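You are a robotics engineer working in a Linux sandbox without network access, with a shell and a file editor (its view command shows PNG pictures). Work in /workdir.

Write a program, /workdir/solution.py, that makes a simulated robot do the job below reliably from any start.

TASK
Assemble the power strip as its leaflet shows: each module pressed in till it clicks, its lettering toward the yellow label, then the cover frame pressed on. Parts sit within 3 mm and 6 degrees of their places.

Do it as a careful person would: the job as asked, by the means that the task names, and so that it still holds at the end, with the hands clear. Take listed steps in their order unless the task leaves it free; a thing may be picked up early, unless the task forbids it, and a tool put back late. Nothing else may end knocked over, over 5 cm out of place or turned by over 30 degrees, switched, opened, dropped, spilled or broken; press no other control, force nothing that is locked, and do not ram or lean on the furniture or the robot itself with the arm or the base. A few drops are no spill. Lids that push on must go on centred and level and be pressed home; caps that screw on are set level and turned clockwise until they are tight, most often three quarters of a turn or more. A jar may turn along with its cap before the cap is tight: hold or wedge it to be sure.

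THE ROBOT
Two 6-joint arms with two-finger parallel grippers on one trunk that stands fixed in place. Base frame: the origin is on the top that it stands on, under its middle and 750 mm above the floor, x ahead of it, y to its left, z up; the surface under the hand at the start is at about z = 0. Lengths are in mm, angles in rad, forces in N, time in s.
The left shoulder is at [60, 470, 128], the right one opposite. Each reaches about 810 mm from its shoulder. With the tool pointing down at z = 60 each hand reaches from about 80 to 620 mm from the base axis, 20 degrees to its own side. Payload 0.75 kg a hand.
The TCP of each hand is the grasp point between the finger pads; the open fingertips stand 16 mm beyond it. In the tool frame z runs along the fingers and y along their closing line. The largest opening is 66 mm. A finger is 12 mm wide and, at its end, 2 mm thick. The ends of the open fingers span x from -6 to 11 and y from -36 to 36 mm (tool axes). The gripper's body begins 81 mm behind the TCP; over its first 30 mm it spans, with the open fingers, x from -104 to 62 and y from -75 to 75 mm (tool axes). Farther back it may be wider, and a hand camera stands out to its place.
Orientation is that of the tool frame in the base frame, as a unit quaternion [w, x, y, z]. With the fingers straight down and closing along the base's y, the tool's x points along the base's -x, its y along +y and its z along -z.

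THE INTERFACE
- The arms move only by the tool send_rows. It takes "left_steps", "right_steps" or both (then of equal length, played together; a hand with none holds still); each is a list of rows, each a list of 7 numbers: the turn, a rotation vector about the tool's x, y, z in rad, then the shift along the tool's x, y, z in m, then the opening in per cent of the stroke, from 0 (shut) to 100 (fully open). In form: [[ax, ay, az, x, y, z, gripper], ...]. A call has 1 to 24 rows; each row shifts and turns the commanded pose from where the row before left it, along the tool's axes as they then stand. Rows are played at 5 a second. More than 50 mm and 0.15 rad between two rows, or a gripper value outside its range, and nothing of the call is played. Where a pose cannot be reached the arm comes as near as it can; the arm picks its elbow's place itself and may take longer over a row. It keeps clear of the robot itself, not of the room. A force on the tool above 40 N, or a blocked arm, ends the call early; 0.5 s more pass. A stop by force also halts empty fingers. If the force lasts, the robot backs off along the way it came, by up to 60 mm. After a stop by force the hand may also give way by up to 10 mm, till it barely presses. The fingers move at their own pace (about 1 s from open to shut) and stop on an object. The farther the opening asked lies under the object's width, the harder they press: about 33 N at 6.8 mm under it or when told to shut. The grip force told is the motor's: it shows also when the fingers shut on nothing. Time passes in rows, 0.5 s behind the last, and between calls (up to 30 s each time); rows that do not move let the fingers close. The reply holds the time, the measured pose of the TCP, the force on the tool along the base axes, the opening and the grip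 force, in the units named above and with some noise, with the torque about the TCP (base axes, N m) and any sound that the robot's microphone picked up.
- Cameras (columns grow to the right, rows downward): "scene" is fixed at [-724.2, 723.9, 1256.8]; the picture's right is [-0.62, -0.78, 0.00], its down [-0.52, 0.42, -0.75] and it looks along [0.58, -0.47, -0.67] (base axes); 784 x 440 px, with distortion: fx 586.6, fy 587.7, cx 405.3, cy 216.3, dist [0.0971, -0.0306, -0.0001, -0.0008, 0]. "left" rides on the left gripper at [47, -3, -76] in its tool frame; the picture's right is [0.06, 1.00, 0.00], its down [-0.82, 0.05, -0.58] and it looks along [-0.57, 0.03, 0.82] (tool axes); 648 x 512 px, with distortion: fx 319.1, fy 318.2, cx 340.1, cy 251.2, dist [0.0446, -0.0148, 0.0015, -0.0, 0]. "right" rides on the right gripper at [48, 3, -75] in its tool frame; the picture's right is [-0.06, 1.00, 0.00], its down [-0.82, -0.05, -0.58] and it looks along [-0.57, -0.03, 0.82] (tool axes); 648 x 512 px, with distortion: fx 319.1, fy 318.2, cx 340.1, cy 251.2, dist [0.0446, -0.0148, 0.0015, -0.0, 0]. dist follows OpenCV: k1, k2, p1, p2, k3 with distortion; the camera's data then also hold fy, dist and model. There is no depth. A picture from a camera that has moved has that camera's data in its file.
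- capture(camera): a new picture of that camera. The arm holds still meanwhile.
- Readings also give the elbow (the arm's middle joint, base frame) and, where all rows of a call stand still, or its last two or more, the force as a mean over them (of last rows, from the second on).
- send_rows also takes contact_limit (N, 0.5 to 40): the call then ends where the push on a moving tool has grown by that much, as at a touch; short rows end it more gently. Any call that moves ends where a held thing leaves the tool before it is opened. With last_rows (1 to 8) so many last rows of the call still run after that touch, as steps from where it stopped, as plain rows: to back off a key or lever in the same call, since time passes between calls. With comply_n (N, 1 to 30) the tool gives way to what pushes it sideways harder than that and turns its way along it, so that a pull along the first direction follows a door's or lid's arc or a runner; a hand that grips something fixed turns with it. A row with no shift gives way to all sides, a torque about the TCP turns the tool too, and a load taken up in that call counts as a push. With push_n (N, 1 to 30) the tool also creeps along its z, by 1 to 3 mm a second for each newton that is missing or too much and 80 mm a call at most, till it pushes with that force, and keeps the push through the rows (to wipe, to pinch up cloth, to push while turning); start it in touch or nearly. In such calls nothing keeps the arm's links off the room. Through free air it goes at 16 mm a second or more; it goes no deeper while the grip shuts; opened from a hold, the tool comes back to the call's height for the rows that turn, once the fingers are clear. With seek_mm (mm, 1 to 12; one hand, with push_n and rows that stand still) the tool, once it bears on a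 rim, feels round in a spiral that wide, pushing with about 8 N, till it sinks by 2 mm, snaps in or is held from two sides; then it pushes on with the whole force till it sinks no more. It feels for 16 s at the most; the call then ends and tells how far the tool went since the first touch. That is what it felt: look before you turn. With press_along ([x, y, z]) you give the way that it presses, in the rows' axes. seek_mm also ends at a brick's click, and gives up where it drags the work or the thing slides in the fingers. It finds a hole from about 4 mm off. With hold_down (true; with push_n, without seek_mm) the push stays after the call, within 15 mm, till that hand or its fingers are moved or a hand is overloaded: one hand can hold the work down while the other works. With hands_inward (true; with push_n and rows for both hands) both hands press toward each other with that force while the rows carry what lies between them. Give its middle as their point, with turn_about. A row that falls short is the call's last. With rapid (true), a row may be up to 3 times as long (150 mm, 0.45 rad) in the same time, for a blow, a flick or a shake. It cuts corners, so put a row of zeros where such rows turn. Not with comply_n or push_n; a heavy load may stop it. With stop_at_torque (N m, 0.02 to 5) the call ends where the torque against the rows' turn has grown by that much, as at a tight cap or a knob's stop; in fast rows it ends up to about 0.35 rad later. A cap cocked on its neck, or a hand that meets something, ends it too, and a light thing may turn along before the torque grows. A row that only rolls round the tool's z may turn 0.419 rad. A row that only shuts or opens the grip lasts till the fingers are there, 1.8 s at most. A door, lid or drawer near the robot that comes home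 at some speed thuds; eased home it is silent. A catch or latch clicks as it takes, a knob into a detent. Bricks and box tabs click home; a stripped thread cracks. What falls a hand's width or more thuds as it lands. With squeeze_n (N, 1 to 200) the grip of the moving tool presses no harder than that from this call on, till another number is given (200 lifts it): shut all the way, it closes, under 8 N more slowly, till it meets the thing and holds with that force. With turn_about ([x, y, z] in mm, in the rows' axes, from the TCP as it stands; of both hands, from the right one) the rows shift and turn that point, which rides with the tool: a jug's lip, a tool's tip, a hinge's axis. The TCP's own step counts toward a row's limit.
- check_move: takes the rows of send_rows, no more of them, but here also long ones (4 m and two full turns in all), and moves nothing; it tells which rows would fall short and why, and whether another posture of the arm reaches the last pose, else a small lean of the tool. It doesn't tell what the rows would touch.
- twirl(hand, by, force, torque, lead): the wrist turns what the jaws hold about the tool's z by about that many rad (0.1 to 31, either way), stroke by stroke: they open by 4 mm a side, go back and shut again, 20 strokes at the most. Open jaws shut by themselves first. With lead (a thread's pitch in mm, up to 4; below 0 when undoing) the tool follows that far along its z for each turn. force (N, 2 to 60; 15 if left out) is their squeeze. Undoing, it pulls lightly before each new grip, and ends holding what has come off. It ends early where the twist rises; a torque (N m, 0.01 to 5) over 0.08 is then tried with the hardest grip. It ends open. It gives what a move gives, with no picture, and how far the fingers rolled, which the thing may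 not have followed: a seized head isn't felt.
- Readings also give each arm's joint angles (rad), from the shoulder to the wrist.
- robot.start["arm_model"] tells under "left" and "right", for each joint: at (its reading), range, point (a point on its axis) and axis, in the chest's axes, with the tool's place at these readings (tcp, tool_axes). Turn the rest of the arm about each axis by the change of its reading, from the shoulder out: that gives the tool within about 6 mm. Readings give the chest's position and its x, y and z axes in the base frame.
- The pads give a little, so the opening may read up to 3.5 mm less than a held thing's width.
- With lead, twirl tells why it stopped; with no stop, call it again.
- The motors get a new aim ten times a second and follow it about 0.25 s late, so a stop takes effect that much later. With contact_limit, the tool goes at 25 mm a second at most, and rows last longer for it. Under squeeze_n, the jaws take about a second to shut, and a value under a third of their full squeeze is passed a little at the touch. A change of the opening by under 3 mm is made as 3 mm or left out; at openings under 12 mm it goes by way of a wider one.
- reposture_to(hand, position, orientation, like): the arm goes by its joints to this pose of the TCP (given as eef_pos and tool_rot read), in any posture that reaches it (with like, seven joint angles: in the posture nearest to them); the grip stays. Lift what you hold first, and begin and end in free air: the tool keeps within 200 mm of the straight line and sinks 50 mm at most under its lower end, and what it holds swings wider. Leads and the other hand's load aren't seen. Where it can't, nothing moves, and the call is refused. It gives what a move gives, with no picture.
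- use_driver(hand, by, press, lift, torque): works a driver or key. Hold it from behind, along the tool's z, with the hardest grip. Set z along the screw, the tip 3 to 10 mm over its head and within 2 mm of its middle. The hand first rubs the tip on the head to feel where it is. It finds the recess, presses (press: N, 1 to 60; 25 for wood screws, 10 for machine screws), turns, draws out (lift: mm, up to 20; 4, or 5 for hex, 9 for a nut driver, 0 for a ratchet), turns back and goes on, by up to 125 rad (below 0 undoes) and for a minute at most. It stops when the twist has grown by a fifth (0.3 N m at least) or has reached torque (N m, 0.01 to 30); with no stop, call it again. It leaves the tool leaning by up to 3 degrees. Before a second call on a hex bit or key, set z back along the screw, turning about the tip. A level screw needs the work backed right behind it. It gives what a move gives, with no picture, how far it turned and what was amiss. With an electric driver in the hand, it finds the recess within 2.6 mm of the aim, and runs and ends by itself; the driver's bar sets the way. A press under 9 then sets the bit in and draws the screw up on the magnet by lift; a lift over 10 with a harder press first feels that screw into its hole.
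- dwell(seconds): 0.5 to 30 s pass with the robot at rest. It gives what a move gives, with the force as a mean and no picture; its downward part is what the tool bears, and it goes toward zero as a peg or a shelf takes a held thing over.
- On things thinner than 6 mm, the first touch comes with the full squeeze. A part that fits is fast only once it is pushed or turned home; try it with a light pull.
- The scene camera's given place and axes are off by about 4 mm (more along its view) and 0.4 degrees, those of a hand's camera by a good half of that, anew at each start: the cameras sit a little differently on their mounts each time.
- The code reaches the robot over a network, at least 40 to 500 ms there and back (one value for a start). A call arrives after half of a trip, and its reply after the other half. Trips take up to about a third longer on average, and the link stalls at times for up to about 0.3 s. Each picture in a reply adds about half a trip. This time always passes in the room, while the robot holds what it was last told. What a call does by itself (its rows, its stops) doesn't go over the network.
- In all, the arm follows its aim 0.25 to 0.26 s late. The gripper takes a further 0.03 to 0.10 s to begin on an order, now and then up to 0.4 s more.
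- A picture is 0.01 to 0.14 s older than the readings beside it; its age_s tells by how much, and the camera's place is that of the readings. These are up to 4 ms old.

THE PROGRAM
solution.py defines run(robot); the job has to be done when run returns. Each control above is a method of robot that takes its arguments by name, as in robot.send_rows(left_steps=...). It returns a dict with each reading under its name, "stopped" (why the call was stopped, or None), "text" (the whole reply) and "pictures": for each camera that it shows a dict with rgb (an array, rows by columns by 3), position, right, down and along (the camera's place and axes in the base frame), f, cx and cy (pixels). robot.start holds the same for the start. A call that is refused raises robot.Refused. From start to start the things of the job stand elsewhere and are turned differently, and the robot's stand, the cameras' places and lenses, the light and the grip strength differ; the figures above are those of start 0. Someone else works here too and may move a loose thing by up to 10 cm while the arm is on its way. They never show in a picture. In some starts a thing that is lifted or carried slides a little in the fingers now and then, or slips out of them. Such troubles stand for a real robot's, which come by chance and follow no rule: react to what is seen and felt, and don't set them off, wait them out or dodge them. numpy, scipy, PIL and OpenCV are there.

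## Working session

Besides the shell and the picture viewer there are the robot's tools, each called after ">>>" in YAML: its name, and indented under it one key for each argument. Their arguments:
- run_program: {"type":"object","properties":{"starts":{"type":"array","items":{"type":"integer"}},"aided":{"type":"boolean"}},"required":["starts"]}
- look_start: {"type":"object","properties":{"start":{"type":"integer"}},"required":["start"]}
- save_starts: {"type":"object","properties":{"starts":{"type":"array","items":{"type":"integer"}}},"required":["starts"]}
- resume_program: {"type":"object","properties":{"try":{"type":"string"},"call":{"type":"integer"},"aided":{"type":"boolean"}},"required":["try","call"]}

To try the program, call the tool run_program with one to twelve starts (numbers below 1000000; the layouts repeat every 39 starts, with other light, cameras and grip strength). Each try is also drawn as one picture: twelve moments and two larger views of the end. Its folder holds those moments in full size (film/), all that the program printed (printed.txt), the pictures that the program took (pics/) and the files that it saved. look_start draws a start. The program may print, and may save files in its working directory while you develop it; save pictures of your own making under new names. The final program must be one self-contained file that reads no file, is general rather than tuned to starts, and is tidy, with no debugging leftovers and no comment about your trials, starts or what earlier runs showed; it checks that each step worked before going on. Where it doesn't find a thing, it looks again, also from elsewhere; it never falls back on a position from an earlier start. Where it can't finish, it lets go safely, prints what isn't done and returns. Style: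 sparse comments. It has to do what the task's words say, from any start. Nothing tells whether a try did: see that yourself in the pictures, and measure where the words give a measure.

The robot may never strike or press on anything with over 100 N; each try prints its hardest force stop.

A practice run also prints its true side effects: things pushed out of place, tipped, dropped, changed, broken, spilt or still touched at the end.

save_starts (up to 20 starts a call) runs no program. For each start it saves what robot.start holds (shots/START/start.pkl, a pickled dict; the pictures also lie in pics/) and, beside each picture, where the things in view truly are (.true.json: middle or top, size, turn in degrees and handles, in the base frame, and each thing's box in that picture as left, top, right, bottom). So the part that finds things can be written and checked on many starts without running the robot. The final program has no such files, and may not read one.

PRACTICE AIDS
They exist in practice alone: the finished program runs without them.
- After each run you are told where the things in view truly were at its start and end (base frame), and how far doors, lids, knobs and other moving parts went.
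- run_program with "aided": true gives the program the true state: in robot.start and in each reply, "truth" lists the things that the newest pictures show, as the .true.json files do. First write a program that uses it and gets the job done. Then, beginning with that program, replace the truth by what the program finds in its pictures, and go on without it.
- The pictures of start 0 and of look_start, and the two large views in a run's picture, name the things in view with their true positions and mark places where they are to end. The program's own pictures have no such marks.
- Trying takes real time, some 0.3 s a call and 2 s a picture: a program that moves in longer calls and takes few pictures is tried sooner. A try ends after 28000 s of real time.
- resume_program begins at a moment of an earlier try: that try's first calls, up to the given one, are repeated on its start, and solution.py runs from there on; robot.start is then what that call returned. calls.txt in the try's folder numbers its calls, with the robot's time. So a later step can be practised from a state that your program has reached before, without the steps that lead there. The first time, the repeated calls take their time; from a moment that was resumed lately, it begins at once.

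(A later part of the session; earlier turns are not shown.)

```bash
cd /workdir; cat src/j_job.py
```

```text
# Poses for a look round: x, y toward the arm's own side, z, yaw, tilt. The last is where an arm waits.
SURVEY = [(220, 160, 270, 75, 20), (140, 80, 270, 0, 20), (260, 280, 270, -90, 20),
          (340, 240, 270, -165, 20), (180, 360, 270, 0, 20)]
PRESS_FORCES = (14, 18, 22, 26, 29, 32, 34, 36, 38, 42, 46)
MAX_STEPS, MAX_FAILURES = 36, 9


class Hands:
    """The moves that the job is made of."""

    def __init__(self, robot):
        self.arms = [Arm(robot, side) for side in ('left', 'right')]
        self.world = World(self.arms)
        self.variation = itertools.cycle((0, 1, -1))

    def move(self, arm, postures, touch=False):
        stopped = arm.follow(postures, touch)
        if stopped:
            arm.trouble.append(postures[-1])
            raise Failed(f'the {arm.side} arm {stopped}')

    def descend(self, arm, target, heights, touch=False, way=UP):
        """Come down on the target by stages, each making up for the last one's error."""
        for height in heights:
            self.move(arm, arm.line(shift(*np.multiply(way, height)) @ target, 4 if touch else 10), touch)

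    def touch_down(self, arm, target, heights, force):
        for height in heights:
            self.descend(arm, target, [height], touch=True)
            if arm.force[2] > force:
                break

    def rise(self, arm, height, way=UP):
        """Go straight up, or back that way, as far as the arm can."""
        postures = arm.line(shift(*np.multiply(way, height)) @ arm.tool, 15)
        reached = np.cumprod(arm.allows(postures, JOINT_LIMITS)).astype(bool)
        if reached.any():
            self.move(arm, postures[reached])

    def swing_to(self, arm, target):
        spheres, part = hand_spheres(arm.gap), self.world.load(arm)
        if part:
            spheres = np.vstack([spheres, load_spheres(part.offset, part.size)])
        route_with = functools.partial(find_route, arm, arm.posture(target), spheres, self.world.solids())
        route = route_with(14) or route_with(4)
        if route is None:
            arm.trouble.append(arm.posture(target))
            raise Failed(f'the {arm.side} arm has no clear way')
        for q in route:
            self.move(arm, arm.swing(q))

    @staticmethod
    def survey_pose(arm, k, aside=0):
        x, y, z, yaw, tilt = SURVEY[k]
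        return pointing_down(x, (y + 45 * aside) * arm.sign, z, (yaw + 25 * aside) * arm.sign, tilt)

    def park(self, arm):
        if distance(arm.tool, self.survey_pose(arm, -1)) > 40:
            self.swing_to(arm, self.survey_pose(arm, -1))

    def travel(self, arm, target):
        self.park(self.arms[1 - self.arms.index(arm)])
        self.swing_to(arm, target)

    def look_round(self):
        """Views of the whole table, from other places than the time before."""
        views, aside = [], next(self.variation)
        for arm in self.arms:
            if not self.world.load(arm):
                arm.set_gap(STROKE)
                for tool in (self.survey_pose(arm, k, aside) for k in range(len(SURVEY))):
                    if not aside or arm.allows(arm.posture(tool)):
                        self.travel(arm, tool)
                        views.append(arm.look())
        return views

    def look_at(self, point, earlier, facing=None, distances=(170, 240)):
        """A list with a view of the point from another place than the earlier ones, if there is such a place."""
        plan = plan_look(self.world, point, facing, [view.camera[:3, 3] for view in earlier], distances)
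        if plan is None:
            return []
        arm, tool = plan
        arm.set_gap(STROKE)
        self.travel(arm, tool)
        return [arm.look()]

    def survey(self):
        for arm in self.arms:
            self.move(arm, arm.line(shift(min(300 - arm.tool[0, 3], 0), 0, 0) @ arm.tool, 40))
            self.park(arm)
        views = self.look_round()
        for arm in self.arms:
            mounts = (fit_mount(view) for view in views if view.arm is arm)
            arm.mount = next((mount for mount in mounts if mount is not None), arm.mount)
        for view in views:
            view.mask_fingers(inv(view.arm.mount), view.gap)
        self.world.get_bearings(views)
        self.world.search(views)
        return True

    def find(self, part):
        """Look for a missing part: near where it was, then all over the table."""
        views = []
        for _ in range(0 if part.last_seen is None else 3):
            views += self.look_at(np.r_[part.last_seen[:2, 3], 48], views, distances=(240, 300))
            if len(views) > part.fallen:
                self.world.review(views)
            if not part.missing:
                return
        self.world.review(views + self.look_round())
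        if part.missing:
            part.fallen = part is not self.world.housing
            raise Failed(f'the {part.name} is not to be found')

    def inspect(self, part):
        """Look closely at a module till it is clear which way round it lies, or which side is hidden."""
        views = []
        for _ in range(3):
            where = part.pose
            if views and where[:3, 2] @ views[-1].camera[:3, 2] < 0:
                where = where @ turn('x', 180)
            facing = where[:3, 2] if up_axis(where) != 2 else where[:3, 2] * np.sign(where[2, 2])
            for view in self.look_at(where[:3, 3], views, facing):
                views.append(view)
                if part not in self.world.see(view, part):
                    part.lose()
                    self.world.search(views)
            if part.missing:
                raise Failed(f'the {part.name} is not where it was')
            if part.faced:
                return

    def sight(self, view, part):
        """Where the view shows the part to be; fails unless that is about where it was."""
        expected, fit = part.pose, self.world.see(view, part).get(part)
        if not fit:
            view.arm.trouble.append(view.q)
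            part.lose()
            raise Failed(f'the {part.name} is not where it was')
        where = located(view, part, fit)
        if distance(where, expected) > 12 or angle(inv(where) @ expected) > 15:
            raise Failed(f'the {part.name} has moved')
        return where

    def pick(self, arm, part, grasp):
        target, inside = part.pose @ grasp, on_divider(part.kind, grasp)
        way = -target[:3, 2] if inside else UP - target[2, 1] * target[:3, 1]
        arm.set_gap(open_gap(part.kind, grasp))
        self.travel(arm, target @ shift(0, 0, -HOVER) if inside else raised(target, HOVER))
        self.descend(arm, self.sight(arm.look(), part) @ grasp, [24], way=way)
        where = self.sight(arm.look(), part)
        # The cover is thin, so the fingers take it as deep as the table allows.
        deeper = 1.5 if part is self.world.cover and part.mark and not inside else 0
        self.descend(arm, where @ grasp, [16, 6, -deeper], way=way)
        arm.set_gap(0)
        if abs(arm.gap + 1.5 - grip_width(part.kind, grasp)) > 3:
            arm.trouble.append(arm.q)
            arm.set_gap(open_gap(part.kind, grasp))
            raise Failed(f'the fingers missed the {part.name}')
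        part.ride(arm, inv(arm.tool) @ where)
        part.taken_with, part.fallen = arm.tool, False
        self.rise(arm, HOVER + 8)
        if not self.check_hold(arm.look(), part) or bite(part) < 4:
            arm.trouble.append(arm.q)
            self.set_down(arm, part, where)
            raise Failed(f'the {part.name} sits badly in the fingers')

    def check_hold(self, view, part):
        """See how the part sits in the fingers; False if the picture doesn't tell."""
        arm, others, down = view.arm, self.world.hiding(view.camera, part), -view.arm.tool[2, :3]

        def best(swings, reaches, degrees):
            doubt = spread((0.7, degrees, 0.7), (2, 0.5, 2), part.offset)
            starts = [inv(arm.mount) @ shift(*TIP + down * slide) @ turn('y', swing) @ shift(*-TIP) @ part.offset
                      for slide in (0, 3, 6, 10) for swing in swings]
            fits = [view.track(part.model, seen, doubt, reach, others) for seen in starts for reach in reaches]
            return max(fits, key=lambda fit: fit.quality - 0.01 * distance(arm.mount @ fit.seen, part.offset))

        fit = best([0], (0, 8), 0.5)
        if fit.quality < 0.6:
            turned = best(range(-24, 25, 8), [14], 4)
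            fit = turned if turned.quality > fit.quality + 0.15 else fit
        if fit.quality < 0.45:
            return False
        part.offset = arm.mount @ turned_like(part.kind, fit.seen, self.world.recognise(view, part, fit).seen)
        return True

    @staticmethod
    def release(arm, part):
        arm.set_gap(min(grip_width(part.kind, inv(part.offset)) + 14, STROKE))

    def put(self, arm, part, place):
        self.travel(arm, raised(place @ inv(part.offset), HOVER))
        self.check_hold(arm.look(), part)
        self.set_down(arm, part, place)

    def set_down(self, arm, part, place):
        place = turned_like(part.kind, place, part.pose)
        target = place @ inv(part.offset)
        self.descend(arm, target, [24, 14])
        self.touch_down(arm, target, (6, 0), arm.force[2] + 12)
        grasp = inv(part.offset)
        self.release(arm, part)
        self.world.place(part, place)
        if on_divider(part.kind, grasp):
            self.rise(arm, 30, -arm.tool[:3, 2])
        self.rise(arm, HOVER + 8)

    def aim(self, arm, part, bay):
        """The tool pose that has the held part on its seat, from one picture of both."""
        view, before = arm.look(), part.offset
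        if not self.check_hold(view, part):
            arm.trouble.append(arm.q)
            raise Failed(f'the {part.name} is not to be seen in the fingers')
        if angle(inv(before) @ part.offset) > 10:
            raise Failed(f'the {part.name} has turned in the fingers')
        return self.sight(view, self.world.housing) @ seat(bay) @ inv(part.offset)

    def insert(self, arm, part, bay):
        """Lower the held part into its bay, or the cover over the modules, and let go."""
        housing, (rim, catch) = self.world.housing, entry(bay)
        self.travel(arm, raised(housing.pose @ seat(bay) @ inv(part.offset), HOVER + 6))
        self.descend(arm, self.aim(arm, part, bay), [rim + 18, rim + 11])
        for _ in range(4):
            target = self.aim(arm, part, bay)
            self.descend(arm, target, [rim + 6, rim + 3])
            self.descend(arm, target, [catch], touch=True)
            self.aim(arm, part, bay)
            if (inv(housing.pose @ seat(bay)) @ part.pose)[2, 3] < rim - 2.5:
                break
            self.rise(arm, 16)
            self.descend(arm, target, [rim + 11])
        else:
            arm.trouble.append(arm.q)
            raise Failed(f'the {part.name} does not go in')
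        self.release(arm, part)
        part.ride(housing, shift(0, 0, catch) @ seat(bay))
        self.rise(arm, 35)

    def press(self, part, bay, attempt):
        """Press on the part; True if it clicks home."""
        world, gap = self.world, 49 if bay is None else 0
        spot = world.housing.pose @ pressing_spot(part, bay, attempt)
        arm, tool = plan_press(world, spot, gap)
        arm.set_gap(STROKE)
        self.travel(arm, raised(tool, HOVER))
        self.sight(arm.look(), part)
        tool = world.housing.pose @ pressing_spot(part, bay, attempt) @ inv(spot) @ tool
        if not world.lodged(part, bay):
            raise Failed(f'the {part.name} does not sit in its place')
        arm.set_gap(gap)
        self.descend(arm, tool, [20, 13])
        clicks = arm.clicks
        self.touch_down(arm, tool, range(8, -8, -3), 9)
        for force in PRESS_FORCES:
            if arm.clicks > clicks or arm.bear(force):
                break
        home = arm.clicks > clicks and (arm.tool - tool)[2, 3] < 3.5
        if not home:
            arm.trouble.append(arm.q)
        self.rise(arm, 50)
        return home


class Job(Hands):
    def fetch(self, parts, goal):
        """Pick up the part that is in the way, or else the one that is easiest to bring to the goal."""
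        parts = [part for part in parts if part.carrier is self.world.housing] or parts
        for part in parts:
            if not part.faced:
                self.inspect(part)
        _, step, part = min(((*plan_move(self.world, part, goal), part) for part in parts), key=lambda plan: plan[0])
        if step is None:
            part.lose()
            raise Failed(f'no hand can take the {part.name}')
        self.pick(step[0], part, step[1])

    def deliver(self, part, bay, goal):
        """Insert the held part, or set it down where it can be taken in a better way."""
        arm, step = part.carrier, plan_move(self.world, part, goal)[1]
        if step is None:
            self.put(arm, part, part.taken_with @ part.offset)
        elif step[2] is not None:
            self.put(arm, part, step[2])
        else:
            self.insert(arm, part, bay)

    def push_home(self, part, bay):
        """True once the part has clicked, or is seen to lie on its seat after the hardest presses."""
        if any(self.press(part, bay, attempt) for attempt in range(3)):
            return True
        for view in self.look_at(part.pose[:3, 3], []):
            self.sight(view, part)
        seated = distance(part.offset, seat(bay)) < 2.5
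        if seated and bay is None and sum(arm.clicks for arm in self.arms) <= len(BAYS):
            # Its two faces look alike.
            part.offset = part.offset @ turn('x', 180)
            raise Failed('the cover does not click and may be upside down')
        return seated

    def advance(self, bay):
        """Take the work on that bay, or on the cover (None), one step further; True once it is done."""
        world = self.world
        if world.housing.missing:
            self.find(world.housing)
        parts, goal = world.loose(bay), raised(world.housing.pose @ seat(bay), 6)
        for part in parts:
            if part.carrier in self.arms:
                self.deliver(part, bay, goal)
                return False
            if world.lodged(part, bay) and self.push_home(part, bay):
                world.fix(part, bay)
                return True
        missing = [part for part in parts if part.missing]
        if missing:
            self.find(missing[0])
        else:
            self.fetch(parts, goal)
        return False

    def recover(self, doubt):
        """After a failed step: feel whether the hands still hold their parts, and lift them clear.

        With doubt, a hand that cannot get its part in has the housing looked for anew.
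        """
        for arm in self.arms:
            part = self.world.load(arm)
            if part:
                arm.set_gap(0)
                if arm.gap < grip_width(part.kind, inv(part.offset)) / 4:
                    part.lose()
                elif doubt:
                    self.world.housing.lose()
            if arm.tool[2, 3] < 90:
                self.rise(arm, 100 - arm.tool[2, 3])

    def withdraw(self):
        """Put back whatever is still held and take the hands away."""
        for arm in self.arms:
            part = self.world.load(arm)
            if part:
                self.put(arm, part, part.taken_with @ part.offset)
        for arm in self.arms:
            self.park(arm)
            arm.set_gap(STROKE)
        return True

    def persist(self, step, *arguments):
        """Repeat a step till it tells that it is done, recovering from what goes wrong on the way."""
        failures, shaken = [], False
        for _ in range(MAX_STEPS):
            try:
                if shaken:
                    self.recover(len(failures) % 3 == 0)
                shaken = False
                if step(*arguments):
                    return
            except (Failed, ValueError, IndexError, cv2.error) as error:
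                failures.append(error)
                shaken = True
                if len(failures) == MAX_FAILURES:
                    break
        raise Stuck(failures[-1] if failures else 'it took too many steps')


def run(robot):
    job = Job(robot)
    to_do = sorted(range(len(BAYS)), key=lambda bay: ORDER.index(BAYS[bay][0])) + [None]
    try:
        job.persist(job.survey)
        while to_do:
            job.persist(job.advance, to_do[0])
            to_do.pop(0)
        print('The power strip is assembled.')
    except Stuck as error:
        names = ['the cover frame' if bay is None else f'the {BAYS[bay][0]} module of bay {bay + 1}' for bay in to_do]
        print(f'Gave up: {error}. Not done: {", ".join(names)}.')
    try:
        job.persist(job.withdraw)
    except Stuck as error:
        print(f'The hands are not clear: {error}.')
```

```bash
cd /workdir; cat src/a_geom.py src/b_model.py src/c_view.py
```

```text
"""Assemble the modular power strip: sockets, charger, data modules, then the cover frame.

The hand cameras fit edge models to the parts. Those fits also calibrate the arms' joint offsets
as the work goes on. Lengths are in mm; poses are 4x4 matrices.
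"""
import functools
import itertools
import re

import cv2
import numpy as np
from scipy.sparse.csgraph import dijkstra

# The leaflet's layout in the housing's frame. The yellow label and the lettering face -y.
BAYS = [('white', -94.0), ('white', -48.0), ('orange', -2.0), ('white', 44.0), ('blue', 79.5), ('blue', 104.5)]
ORDER = ['white', 'orange', 'blue']
SIZE = {'white': (42, 42, 26), 'orange': (42, 42, 26), 'blue': (21, 42, 26),
        'housing': (248, 58, 30), 'cover': (248, 58, 12)}
PLAY, BAY_DEPTH, DIVIDER = 0.7, 14.0, 2.6
# On a module's face: the outlines of its dark holes, anticlockwise, and patches (x0, x1, y0, y1, shade).
HOLES = {'white': [[(x - 1.1, -8.9), (x + 1.1, -8.9), (x + 1.1, -1.1), (x - 1.1, -1.1)] for x in (-6.3, 6.3)]
         + [[(3 * np.cos(a), 9 + 3 * np.sin(a)) for a in np.arange(8) * np.pi / 4]],
         'orange': [[(-6.5, y - 2.5), (6.5, y - 2.5), (6.5, y + 2.5), (-6.5, y + 2.5)] for y in (0, 10)],
         'blue': [[(-5.9, 2), (5.9, 2), (5.9, 10.7), (2.9, 10.7),
                   (2.9, 13.9), (-2.9, 13.9), (-2.9, 10.7), (-5.9, 10.7)]]}
PATCHES = {'white': [(-13, 13, -16.5, -12.4, -0.25)],
           'orange': [(-8.5, 8.5, -16.5, -12.3, -0.4)],
           'blue': [(-3.8, 3.8, 2, 6, -0.4), (-7.5, 7.5, -16.8, -12.4, 0.8)]}
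LEAFLET_WIDTH, LEAFLET_HEIGHT, LEAFLET_LEAN = 420.0, 265.0, 134.0

# A finger's outline in the tool frame (y from the pad outward): the tip's corners and two edges.
FINGER = np.array([[8.2, 0.6, 17.6], [-1.7, 0.1, 16.3], [-25.2, 6.6, -48.6], [17.9, 21.8, -31.0]])
TIP = np.array([3.0, 0.0, 16.5])
STROKE = 66.0
EYE = np.eye(4)


class Failed(Exception):
    """A step did not work; the caller may try again."""


class Stuck(Exception):
    """There is no use in trying again."""


def pose(rotation=None, position=(0, 0, 0)):
    T = np.eye(4)
    if rotation is not None:
        T[:3, :3] = rotation
    T[:3, 3] = position
    return T


def shift(x, y, z):
    return pose(None, (x, y, z))


def from_vec(v):
    return pose(cv2.Rodrigues(np.array(v[:3], float))[0], v[3:])


def to_vec(T):
    return np.r_[cv2.Rodrigues(T[:3, :3].copy())[0].ravel(), T[:3, 3]]


def turn(axis, degrees):
    return from_vec(np.eye(6)['xyz'.index(axis)] * np.radians(degrees))


def inv(T):
    return pose(T[:3, :3].T, -T[:3, :3].T @ T[:3, 3])


def apply(T, points):
    return np.asarray(points) @ T[:3, :3].T + T[:3, 3]


def adjoint(T):
    A = np.kron(np.eye(2), T[:3, :3])
    A[3:, :3] = np.cross(T[:3, 3], T[:3, :3].T).T
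    return A


def quaternion_pose(q, position):
    q = np.array(q, float) / np.linalg.norm(q)
    K = np.cross(q[1:], np.eye(3)).T
    return pose(np.eye(3) + 2 * q[0] * K + 2 * K @ K, position)


def angle(T):
    return np.degrees(np.arccos(np.clip((np.trace(T[:3, :3]) - 1) / 2, -1, 1)))


def distance(A, B):
    return np.linalg.norm(A[:3, 3] - B[:3, 3])


def raised(T, height):
    return shift(0, 0, height) @ T


def up_axis(T):
    return int(np.argmax(abs(T[2, :3])))


def levelled(T):
    """The nearest pose that has one of its axes vertical."""
    k = up_axis(T)
    correction = from_vec(np.r_[np.cross(T[:3, k] * np.sign(T[2, k]), [0, 0, 1]), 0, 0, 0])
    R = correction[:3, :3] @ T[:3, :3]
    return pose(R, T[:3, 3])


def pointing_down(x, y, z, yaw, tilt=0.0):
    """A tool pose; yaw 0 has the camera on the -x side, and a positive tilt lifts the camera."""
    return shift(x, y, z) @ turn('z', yaw) @ turn('y', 180 + tilt)


def corners(size):
    return np.array(list(itertools.product((-0.5, 0.5), repeat=3))) * size


def spread(degrees, mm, T=EYE):
    """The covariance of the pose T, given along the axes that T is expressed in."""
    A = np.kron(np.eye(2), T[:3, :3])
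    return A.T @ np.diag(np.r_[np.radians(np.ones(3) * degrees), np.ones(3) * mm] ** 2) @ A


def ramp(values, zero, one):
    return np.clip((values - zero) / (one - zero), 0, 1)


def resting(kind, T):
    """The pose set down on the table, on the face that is lowest."""
    T = levelled(T)
    T[2, 3] = SIZE[kind][up_axis(T)] / 2
    return T


def seat(bay):
    """Where the module of that bay, or the cover (None), ends up in the housing's frame."""
    top = SIZE['housing'][2] / 2
    if bay is None:
        return shift(0, 0, top + SIZE['cover'][2] / 2)
    kind, x = BAYS[bay]
    return shift(x, 0, top - BAY_DEPTH + SIZE[kind][2] / 2)


def entry(bay):
    """How high above its seat the part begins to enter, and how high it is let go."""
    return (12.0, 3.0) if bay is None else (BAY_DEPTH, 8.5)


class Model:
    """Points along a part's edges. An edge is (from, to, normal, other normal, role, darker side)."""

    def __init__(self, edges, step, solids=()):
        rows, roles = [], []
        for a, b, n1, n2, role, dark in edges:
            a, b = np.array(a, float), np.array(b, float)
            length = np.linalg.norm(b - a)
            n = max(1, int((length - 1.5) / step))
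            for t in 0.75 + (np.arange(n) + 0.5) / n * (length - 1.5):
                rows.append([a + (b - a) * t / length, (b - a) / length, n1, n2, dark])
                roles.append(role)
        self.points, self.along, self.n1, self.n2, self.dark = np.array(rows, float).transpose(1, 0, 2)
        self.outline, self.fold, self.wall = (np.array(roles) == role for role in ('outline', 'fold', 'wall'))
        self.step = step
        self.solids = np.array(solids, float).reshape(-1, 2, 3)

    def facing(self, eye):
        sight = eye - self.points
        sight /= np.linalg.norm(sight, axis=1)[:, None]
        a, b = (sight * self.n1).sum(1), (sight * self.n2).sum(1)
        shown = np.select([self.outline, self.fold], [(a > 0) != (b > 0), np.minimum(a, b) > 0.2],
                          np.maximum(a, b) > 0.15)
        return shown & ~behind(eye, self.points, self.solids)


def behind(eye, points, boxes):
    """Which points one of the boxes (low corner, high corner) hides from the eye."""
    d = (eye - points)[:, None] + 1e-9
    a = (boxes[:, 0] + 0.15 - points[:, None]) / d
    b = (boxes[:, 1] - 0.15 - points[:, None]) / d
    near, far = np.minimum(a, b).max(2), np.maximum(a, b).min(2)
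    return ((near < far) & (far > 0) & (near < 1)).any(1)


UP, DOWN, NONE = (0, 0, 1), (0, 0, -1), (0, 0, 0)
SIDES = np.array([(0, -1, 0), (1, 0, 0), (0, 1, 0), (-1, 0, 0)], float)


def ring(x0, x1, y0, y1, z):
    return np.array([(x0, y0, z), (x1, y0, z), (x1, y1, z), (x0, y1, z)], float)


def contour_edges(points, shade):
    """The edges of a level patch that is lighter (1) or darker (-1) than what lies round it."""
    return [(a, b, UP, UP, 'line', shade * np.cross(b - a, UP) / np.linalg.norm(b - a))
            for a, b in zip(points, np.roll(points, -1, 0))]


def wall_edges(top, outward, depth):
    """The upper and lower edges of four walls. While upright, these look darker than what lies beside them."""
    edges, drop = [], np.array([0, 0, depth])
    for a, b, normal in zip(top, np.roll(top, -1, 0), SIDES * outward):
        edges.append((a, b, UP, normal, 'wall', DOWN))
        if depth:
            edges.append((a - drop, b - drop, DOWN, normal, 'wall', UP))
    return edges


def module_rings(kind, bottom=2.0, top=0.7):
    x, y, z = np.array(SIZE[kind]) / 2
    return [ring(c - x, x - c, c - y, y - c, h) for c, h in ((bottom, -z), (0, bottom - z), (0, z - top), (top, z))]


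def module_edges(kind, marked):
    """A chamfered box; without marks it is the same whichever way up it lies."""
    rings = module_rings(kind) if marked else module_rings(kind, 0.8, 0.8)
    edges = []
    for i, j in ((0, 1), (1, 2), (2, 3), (3, 0)):
        normals = [[DOWN, (SIDES[s] - UP) * 0.707, SIDES[s], (SIDES[s] + UP) * 0.707, UP] for s in (i, j)]
        edges += [(r[i], r[j], normals[0][k], normals[0][k + 1], 'outline', NONE) for k, r in enumerate(rings)]
        edges += [(rings[1][j], rings[2][j], SIDES[i], SIDES[j], role, NONE) for role in ('outline', 'fold')]
        for middle, face in (((rings[0] + rings[1]) / 2, DOWN), ((rings[2] + rings[3]) / 2, UP)):
            edges.append((middle[i], middle[j], SIDES[i], face, 'fold', NONE))
    for hole in HOLES[kind] if marked else ():
        edges += contour_edges(np.c_[hole, np.full(len(hole), SIZE[kind][2] / 2)], -1)
    return edges


@functools.cache
def strip_model(kind, filled=()):
    """The housing or the cover: a bar with one opening per module. filled: the bays that hold theirs."""
    x, y, z = np.array(SIZE[kind]) / 2
    inner = SIZE['white'][1] / 2 + PLAY
    spans = [(c - SIZE[k][0] / 2 - PLAY, c + SIZE[k][0] / 2 + PLAY) for k, c in BAYS]
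    walls = np.r_[-x, np.ravel(spans), x].reshape(-1, 2)
    solids = [((a, -y, -z), (b, y, z)) for a, b in walls]
    solids += [((-x, -y, -z), (x, -inner, z)), ((-x, inner, -z), (x, y, z))]
    edges = wall_edges(ring(-x, x, -y, y, z), 1, 2 * z)
    for a, b in spans:
        edges += wall_edges(ring(a, b, -inner, inner, z), -1, 2 * z if kind == 'cover' else 0)
    if kind == 'housing':
        floor = z - BAY_DEPTH
        solids.append(((-x, -y, -z), (x, y, floor)))
        for (_, c), side in itertools.product(BAYS, (-9, 9)):
            edges += contour_edges(ring(c - 6.15, c + 6.15, side - 1.65, side + 1.65, floor + 0.55), 1)
    for bay in filled:
        module, centre = BAYS[bay][0], seat(bay)[:3, 3]
        half = np.array(SIZE[module]) / 2 - 0.3
        solids.append((centre - half, centre + half))
        edges += [(centre + a, centre + b, *rest) for a, b, *rest in module_edges(module, True) if min(a[2], b[2]) > 0]
    return Model(edges, 2.5, solids)


def finger_outline(gap, side):
    return (FINGER + [0, gap / 2, 0]) * [1, side, 1]


def finger_model(gap):
    edges = []
    for side in (-1, 1):
        f = finger_outline(gap, side)
        edges += [(f[a], f[b], (1, 0, -1), (1, 0, -1), 'line', (f.mean(0) - f[a]) / 30)
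                  for a, b in ((0, 1), (1, 2), (0, 3))]
    return Model(edges, 1.5)


MODELS = {kind: Model(module_edges(kind, True), 1.5) for kind in ORDER}
BLANKS = {kind: Model(module_edges(kind, False), 1.5) for kind in ORDER}


class Fit:
    """A part's pose in the camera's frame, its information matrix and the share of edges found."""

    def __init__(self, seen, information, quality, count):
        self.seen, self.information, self.quality, self.count = seen, information, quality, count
        self.merit = quality * count ** 0.15


class View:
    """A picture from an arm's camera, with the arm's readings at that time."""

    def __init__(self, picture, arm):
        self.arm, self.q, self.gap = arm, arm.q, arm.gap
        self.rgb = np.asarray(picture['rgb'])
        self.focal = np.array([picture['f'], picture.get('fy', picture['f'])], float)
        self.centre = np.array([picture['cx'], picture['cy']], float)
        self.dist = np.array(picture.get('dist', np.zeros(5)), float)
        u, _, v = np.linalg.svd(np.c_[picture['right'], picture['down'], picture['along']])
        self.read = pose(u @ v, picture['position'])
        self.height, self.width = self.rgb.shape[:2]
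        self.image = cv2.GaussianBlur(np.sqrt(self.rgb.astype(np.float32) / 255 + 0.02), (0, 0), 0.7)
        self.noise = np.median(np.linalg.norm(np.diff(self.image[::4], axis=1), axis=2))
        self.mask = np.zeros((self.height, self.width), np.uint8)

    @property
    def camera(self):
        return self.arm.linkage.forward(self.q + self.arm.offsets) @ self.arm.mount

    def project(self, points):
        xy = points[..., :2] / np.maximum(points[..., 2:], 1)
        x, y = xy[..., 0], xy[..., 1]
        r = np.minimum(x * x + y * y, 2.2)
        k1, k2, p1, p2, k3 = self.dist
        g = 1 + r * (k1 + r * (k2 + r * k3))
        return np.stack([x * g + 2 * p1 * x * y + p2 * (r + 2 * x * x),
                         y * g + p1 * (r + 2 * y * y) + 2 * p2 * x * y], -1) * self.focal + self.centre

    def rays(self, pixels):
        flat = (np.array(pixels, float).reshape(-1, 1, 2) - self.centre) / self.focal
        flat = cv2.undistortPoints(flat, np.eye(3), self.dist).reshape(-1, 2)
        return np.c_[flat, np.ones(len(flat))]

    def onto_plane(self, camera, pixels, height):
        d = self.rays(pixels) @ camera[:3, :3].T
        return camera[:3, 3] + d * ((height - camera[2, 3]) / np.minimum(d[:, 2], -0.02))[:, None]

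    @staticmethod
    def sample(image, pixels):
        grid = pixels.astype(np.float32).reshape(len(pixels), -1, 2)
        values = cv2.remap(image, grid, None, cv2.INTER_LINEAR, borderMode=cv2.BORDER_REPLICATE)
        return values.reshape(pixels.shape[:-1] + image.shape[2:])

    def shows(self, points):
        """Which points (camera frame) lie in the picture and clear of the fingers."""
        p = self.project(points)
        limit = np.array([self.width - 1, self.height - 1])
        inside = ((p > 3) & (p < limit - 3)).all(-1) & (points[..., 2] > 20)
        p = np.clip(p, 0, limit).astype(int)
        return inside & (self.mask[p[..., 1], p[..., 0]] == 0)

    def mask_fingers(self, tool, gap):
        self.mask[:] = 0
        for side in (-1, 1):
            f = finger_outline(gap, side)
            near, far, far_end, near_end = self.project(apply(tool, f))
            outline = [near, far, far_end, far + (far_end - far) * 3, (self.centre[0] + side * 900, 1200),
                       near + (near_end - near) * 4, near_end]
            cv2.fillPoly(self.mask, [np.round(outline).astype(np.int32)], 1)
        self.mask = cv2.dilate(self.mask, np.ones((9, 9), np.uint8))

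    def tones(self):
        """Per pixel, how much it looks like the table and like each kind of module (0 to 1)."""
        log = np.log(cv2.GaussianBlur(self.rgb.astype(np.float32), (0, 0), 1.2) + 8)
        tone = np.dstack([log.mean(2), log[..., 2] - log[..., :2].mean(2), log[..., 0] - log[..., 1]])
        table = tone[::4, ::4][self.mask[::4, ::4] == 0]
        bright = table[:, 0] > np.percentile(table[:, 0], 80) - 0.5
        table = table[bright & (table[:, 2] < np.median(table[:, 2]) + 0.15)]
        table = table[abs(table[:, 1] - np.percentile(table[:, 1], 20)) < 0.04]
        light, cool, red = (tone - np.median(table, 0)).transpose(2, 0, 1)
        return {'table': ramp(cool, 0.18, 0.09) * ramp(light, -0.85, -0.6) * ramp(red, 0.25, 0.15),
                'white': ramp(cool, 0.07, 0.16) * ramp(cool, 0.55, 0.4) * ramp(light, -0.75, -0.5),
                'pale': ramp(cool, 0.07, 0.16) * ramp(cool, 0.55, 0.4) * ramp(light, -0.45, -0.25),
                'orange': ramp(red, 0.15, 0.35) * ramp(cool, -0.1, -0.3),
                'blue': ramp(cool, 0.42, 0.62) * ramp(red, -0.12, -0.26)}

    def visible(self, model, seen, others):
        """others: boxes (pose in the camera's frame, size) that may hide the model."""
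        points = apply(seen, model.points)
        ok = model.facing(inv(seen)[:3, 3]) & self.shows(points)
        for box, size in others:
            half = np.array(size) / 2
            ok &= ~behind(inv(box)[:3, 3], apply(inv(box), points), np.array([[-half, half]]))
        return np.flatnonzero(ok)

    def profiles(self, model, seen, index, reach):
        """Edge strength across each model point, in steps of half a pixel."""
        points = model.points[index]
        at = self.project(apply(seen, points))
        along = self.project(apply(seen, points + model.along[index])) - at
        density = np.minimum(np.linalg.norm(along, axis=1) * model.step / 4, 1) * np.where(model.fold[index], 0.3, 1)
        along /= np.linalg.norm(along, axis=1)[:, None] + 1e-9
        normal = np.c_[-along[:, 1], along[:, 0]]
        darker = np.sign(((self.project(apply(seen, points + model.dark[index])) - at) * normal).sum(1))
        sight = inv(seen)[:3, 3] - points
        darker *= (sight * model.n2[index]).sum(1) > 0.1 * np.linalg.norm(sight, axis=1)
        if abs(self.camera[2, :3] @ seen[:3, 2]) < 0.8:
            darker[model.wall[index]] = 0
        offsets = np.arange(-reach - 1, reach + 1.1, 0.5)
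        grid = (at[:, None, None] + offsets[:, None, None] * normal[:, None, None]
                + np.array([-1.5, 0, 1.5])[:, None] * along[:, None, None])
        line = self.sample(self.image, grid).mean(2)
        step = line[:, 2:] - line[:, :-2]
        strength = np.linalg.norm(step, axis=2) * (step.sum(2) * darker[:, None] <= 0)
        return at, normal, offsets[1:-1], strength, density

    def jacobian(self, seen, points, normal):
        p = apply(seen, points)
        n = normal * self.focal / p[:, 2:]
        g = np.c_[n, -(n * p[:, :2]).sum(1) / p[:, 2]] @ seen[:3, :3]
        return np.c_[np.cross(points, g), g]

    def search(self, model, seen, others, reach, axis):
        """The best of a grid of shifts, turns about one of the model's axes, and distances."""
        index = self.visible(model, seen, others)
        if len(index) < 12:
            return seen
        index = index[::1 + len(index) // 200]
        _, normal, offsets, strength, _ = self.profiles(model, seen, index, reach + 10)
        around = cv2.blur(strength, (15, 1))
        score = cv2.blur(strength / (strength + around + 2 * self.noise + 0.005), (3, 1))
        pivot = model.points[index].mean(0)
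        J = self.jacobian(seen, model.points[index], normal) @ adjoint(shift(*pivot))
        centre = apply(seen, pivot)
        moves = np.zeros((6, 4))
        moves[3:, :3] = seen[:3, :3].T @ np.c_[np.eye(3)[:, :2] * centre[2] / self.focal, centre]
        moves[axis, 3] = 1
        moves[:, 2:] /= np.percentile(abs(J @ moves[:, 2:]), 90, axis=0) + 1e-6
        slide, bend = np.arange(-reach, reach + 0.1, 1 + reach // 12), np.linspace(-1, 1, 5) * min(reach / 2, 5)
        grid = np.stack(np.meshgrid(slide, slide, bend, bend), -1).reshape(-1, 4).astype(np.float32)
        column = np.rint((grid @ (J @ moves).T.astype(np.float32) - offsets[0]) * 2).astype(np.int32)
        total = score[np.arange(len(index)), np.clip(column, 0, len(offsets) - 1)].mean(1)
        best = grid[np.argmax(total - 0.01 * (grid ** 2).sum(1) / reach ** 2)]
        return seen @ shift(*pivot) @ from_vec(moves @ best) @ shift(*-pivot)

    def track(self, model, seen, covariance, reach=0, others=(), axis=2):
        """Fit the model's edges, starting up to reach pixels away from them."""
        start, prior = seen, np.linalg.inv(covariance)
        if reach:
            seen = self.search(model, seen, others, reach, axis)
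        for radius in (4, 3, 2, 2):
            index = self.visible(model, seen, others)
            if len(index) < 12:
                return Fit(seen, np.zeros((6, 6)), 0.0, len(index))
            at, normal, offsets, strength, density = self.profiles(model, seen, index, radius)
            left, middle, right = strength[:, :-2], strength[:, 1:-1], strength[:, 2:]
            merit = ((middle >= left) & (middle > right)) * np.sqrt(np.minimum(middle, 0.06)) \
                * np.exp(-(offsets[1:-1] / radius) ** 2)
            peak = np.arange(len(index)), merit.argmax(1)
            a, b, c = left[peak], middle[peak], right[peak]
            found = offsets[1:-1][peak[1]] + 0.25 * np.clip((a - c) / np.minimum(a - 2 * b + c, -1e-9), -1, 1)
            trust = np.clip((b - 1.5 * self.noise - 0.003) / 0.025, 0, 1) * (merit[peak] > 0)
            target, points, scale = at + found[:, None] * normal, model.points[index], radius / 4
            for _ in range(3):
                error = ((target - self.project(apply(seen, points))) * normal).sum(1)
                J = self.jacobian(seen, points, normal)
                weight = 0.3 * density * trust / (scale ** 2 + error ** 2)
                information = J.T @ (J * weight[:, None])
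                gradient = J.T @ (weight * error) - prior @ to_vec(inv(start) @ seen)
                seen = seen @ from_vec(np.linalg.solve(information + prior, gradient))
        tolerance = np.hypot(0.7, 0.25 * self.focal[0] / np.median(apply(seen, points)[:, 2]))
        return Fit(seen, information, np.mean(np.exp(-(error / tolerance) ** 2) * (trust > 0.1)), len(index))

    def face_match(self, kind, seen):
        """How well the module's face shows its marks there (0 to 1); None if that face is out of sight."""
        x, y, z = np.array(SIZE[kind]) / 2
        gx, gy = np.meshgrid(np.arange(2 - x, x - 1.9, 0.5), np.arange(2 - y, y - 1.9, 0.5))
        points = apply(seen, np.stack([gx, gy, np.full_like(gx, z)], -1))
        centre, shown = apply(seen, (0, 0, z)), self.shows(points)
        mm_per_pixel = centre[2] / self.focal[0]
        slant = -centre @ seen[:3, 2] / np.linalg.norm(centre)
        if slant < 0.25 or mm_per_pixel / slant > 2.5 or shown.mean() < 0.75:
            return None
        marks = np.zeros(gx.shape, np.float32)
        holes = [np.rint((hole - np.array([2 - x, 2 - y])) * 2).astype(np.int32) for hole in HOLES[kind]]
        cv2.fillPoly(marks, holes, -1)
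        for x0, x1, y0, y1, shade in PATCHES[kind]:
            marks[(gx >= x0) & (gx <= x1) & (gy >= y0) & (gy <= y1)] = shade
        colour = self.sample(self.image, self.project(points))
        grey = colour[..., 0] - colour[..., 2] if kind == 'orange' else colour.mean(2)
        a, b = (cv2.GaussianBlur(m, (0, 0), s) - cv2.GaussianBlur(m, (0, 0), 12)
                for m, s in ((grey / colour.mean(), 2), (marks, np.hypot(2, 2.5 * mm_per_pixel / slant))))
        a, b = a[shown], b[shown]
        return float(np.mean(a * b) / (b.std() * np.hypot(a.std(), 0.02)))
```

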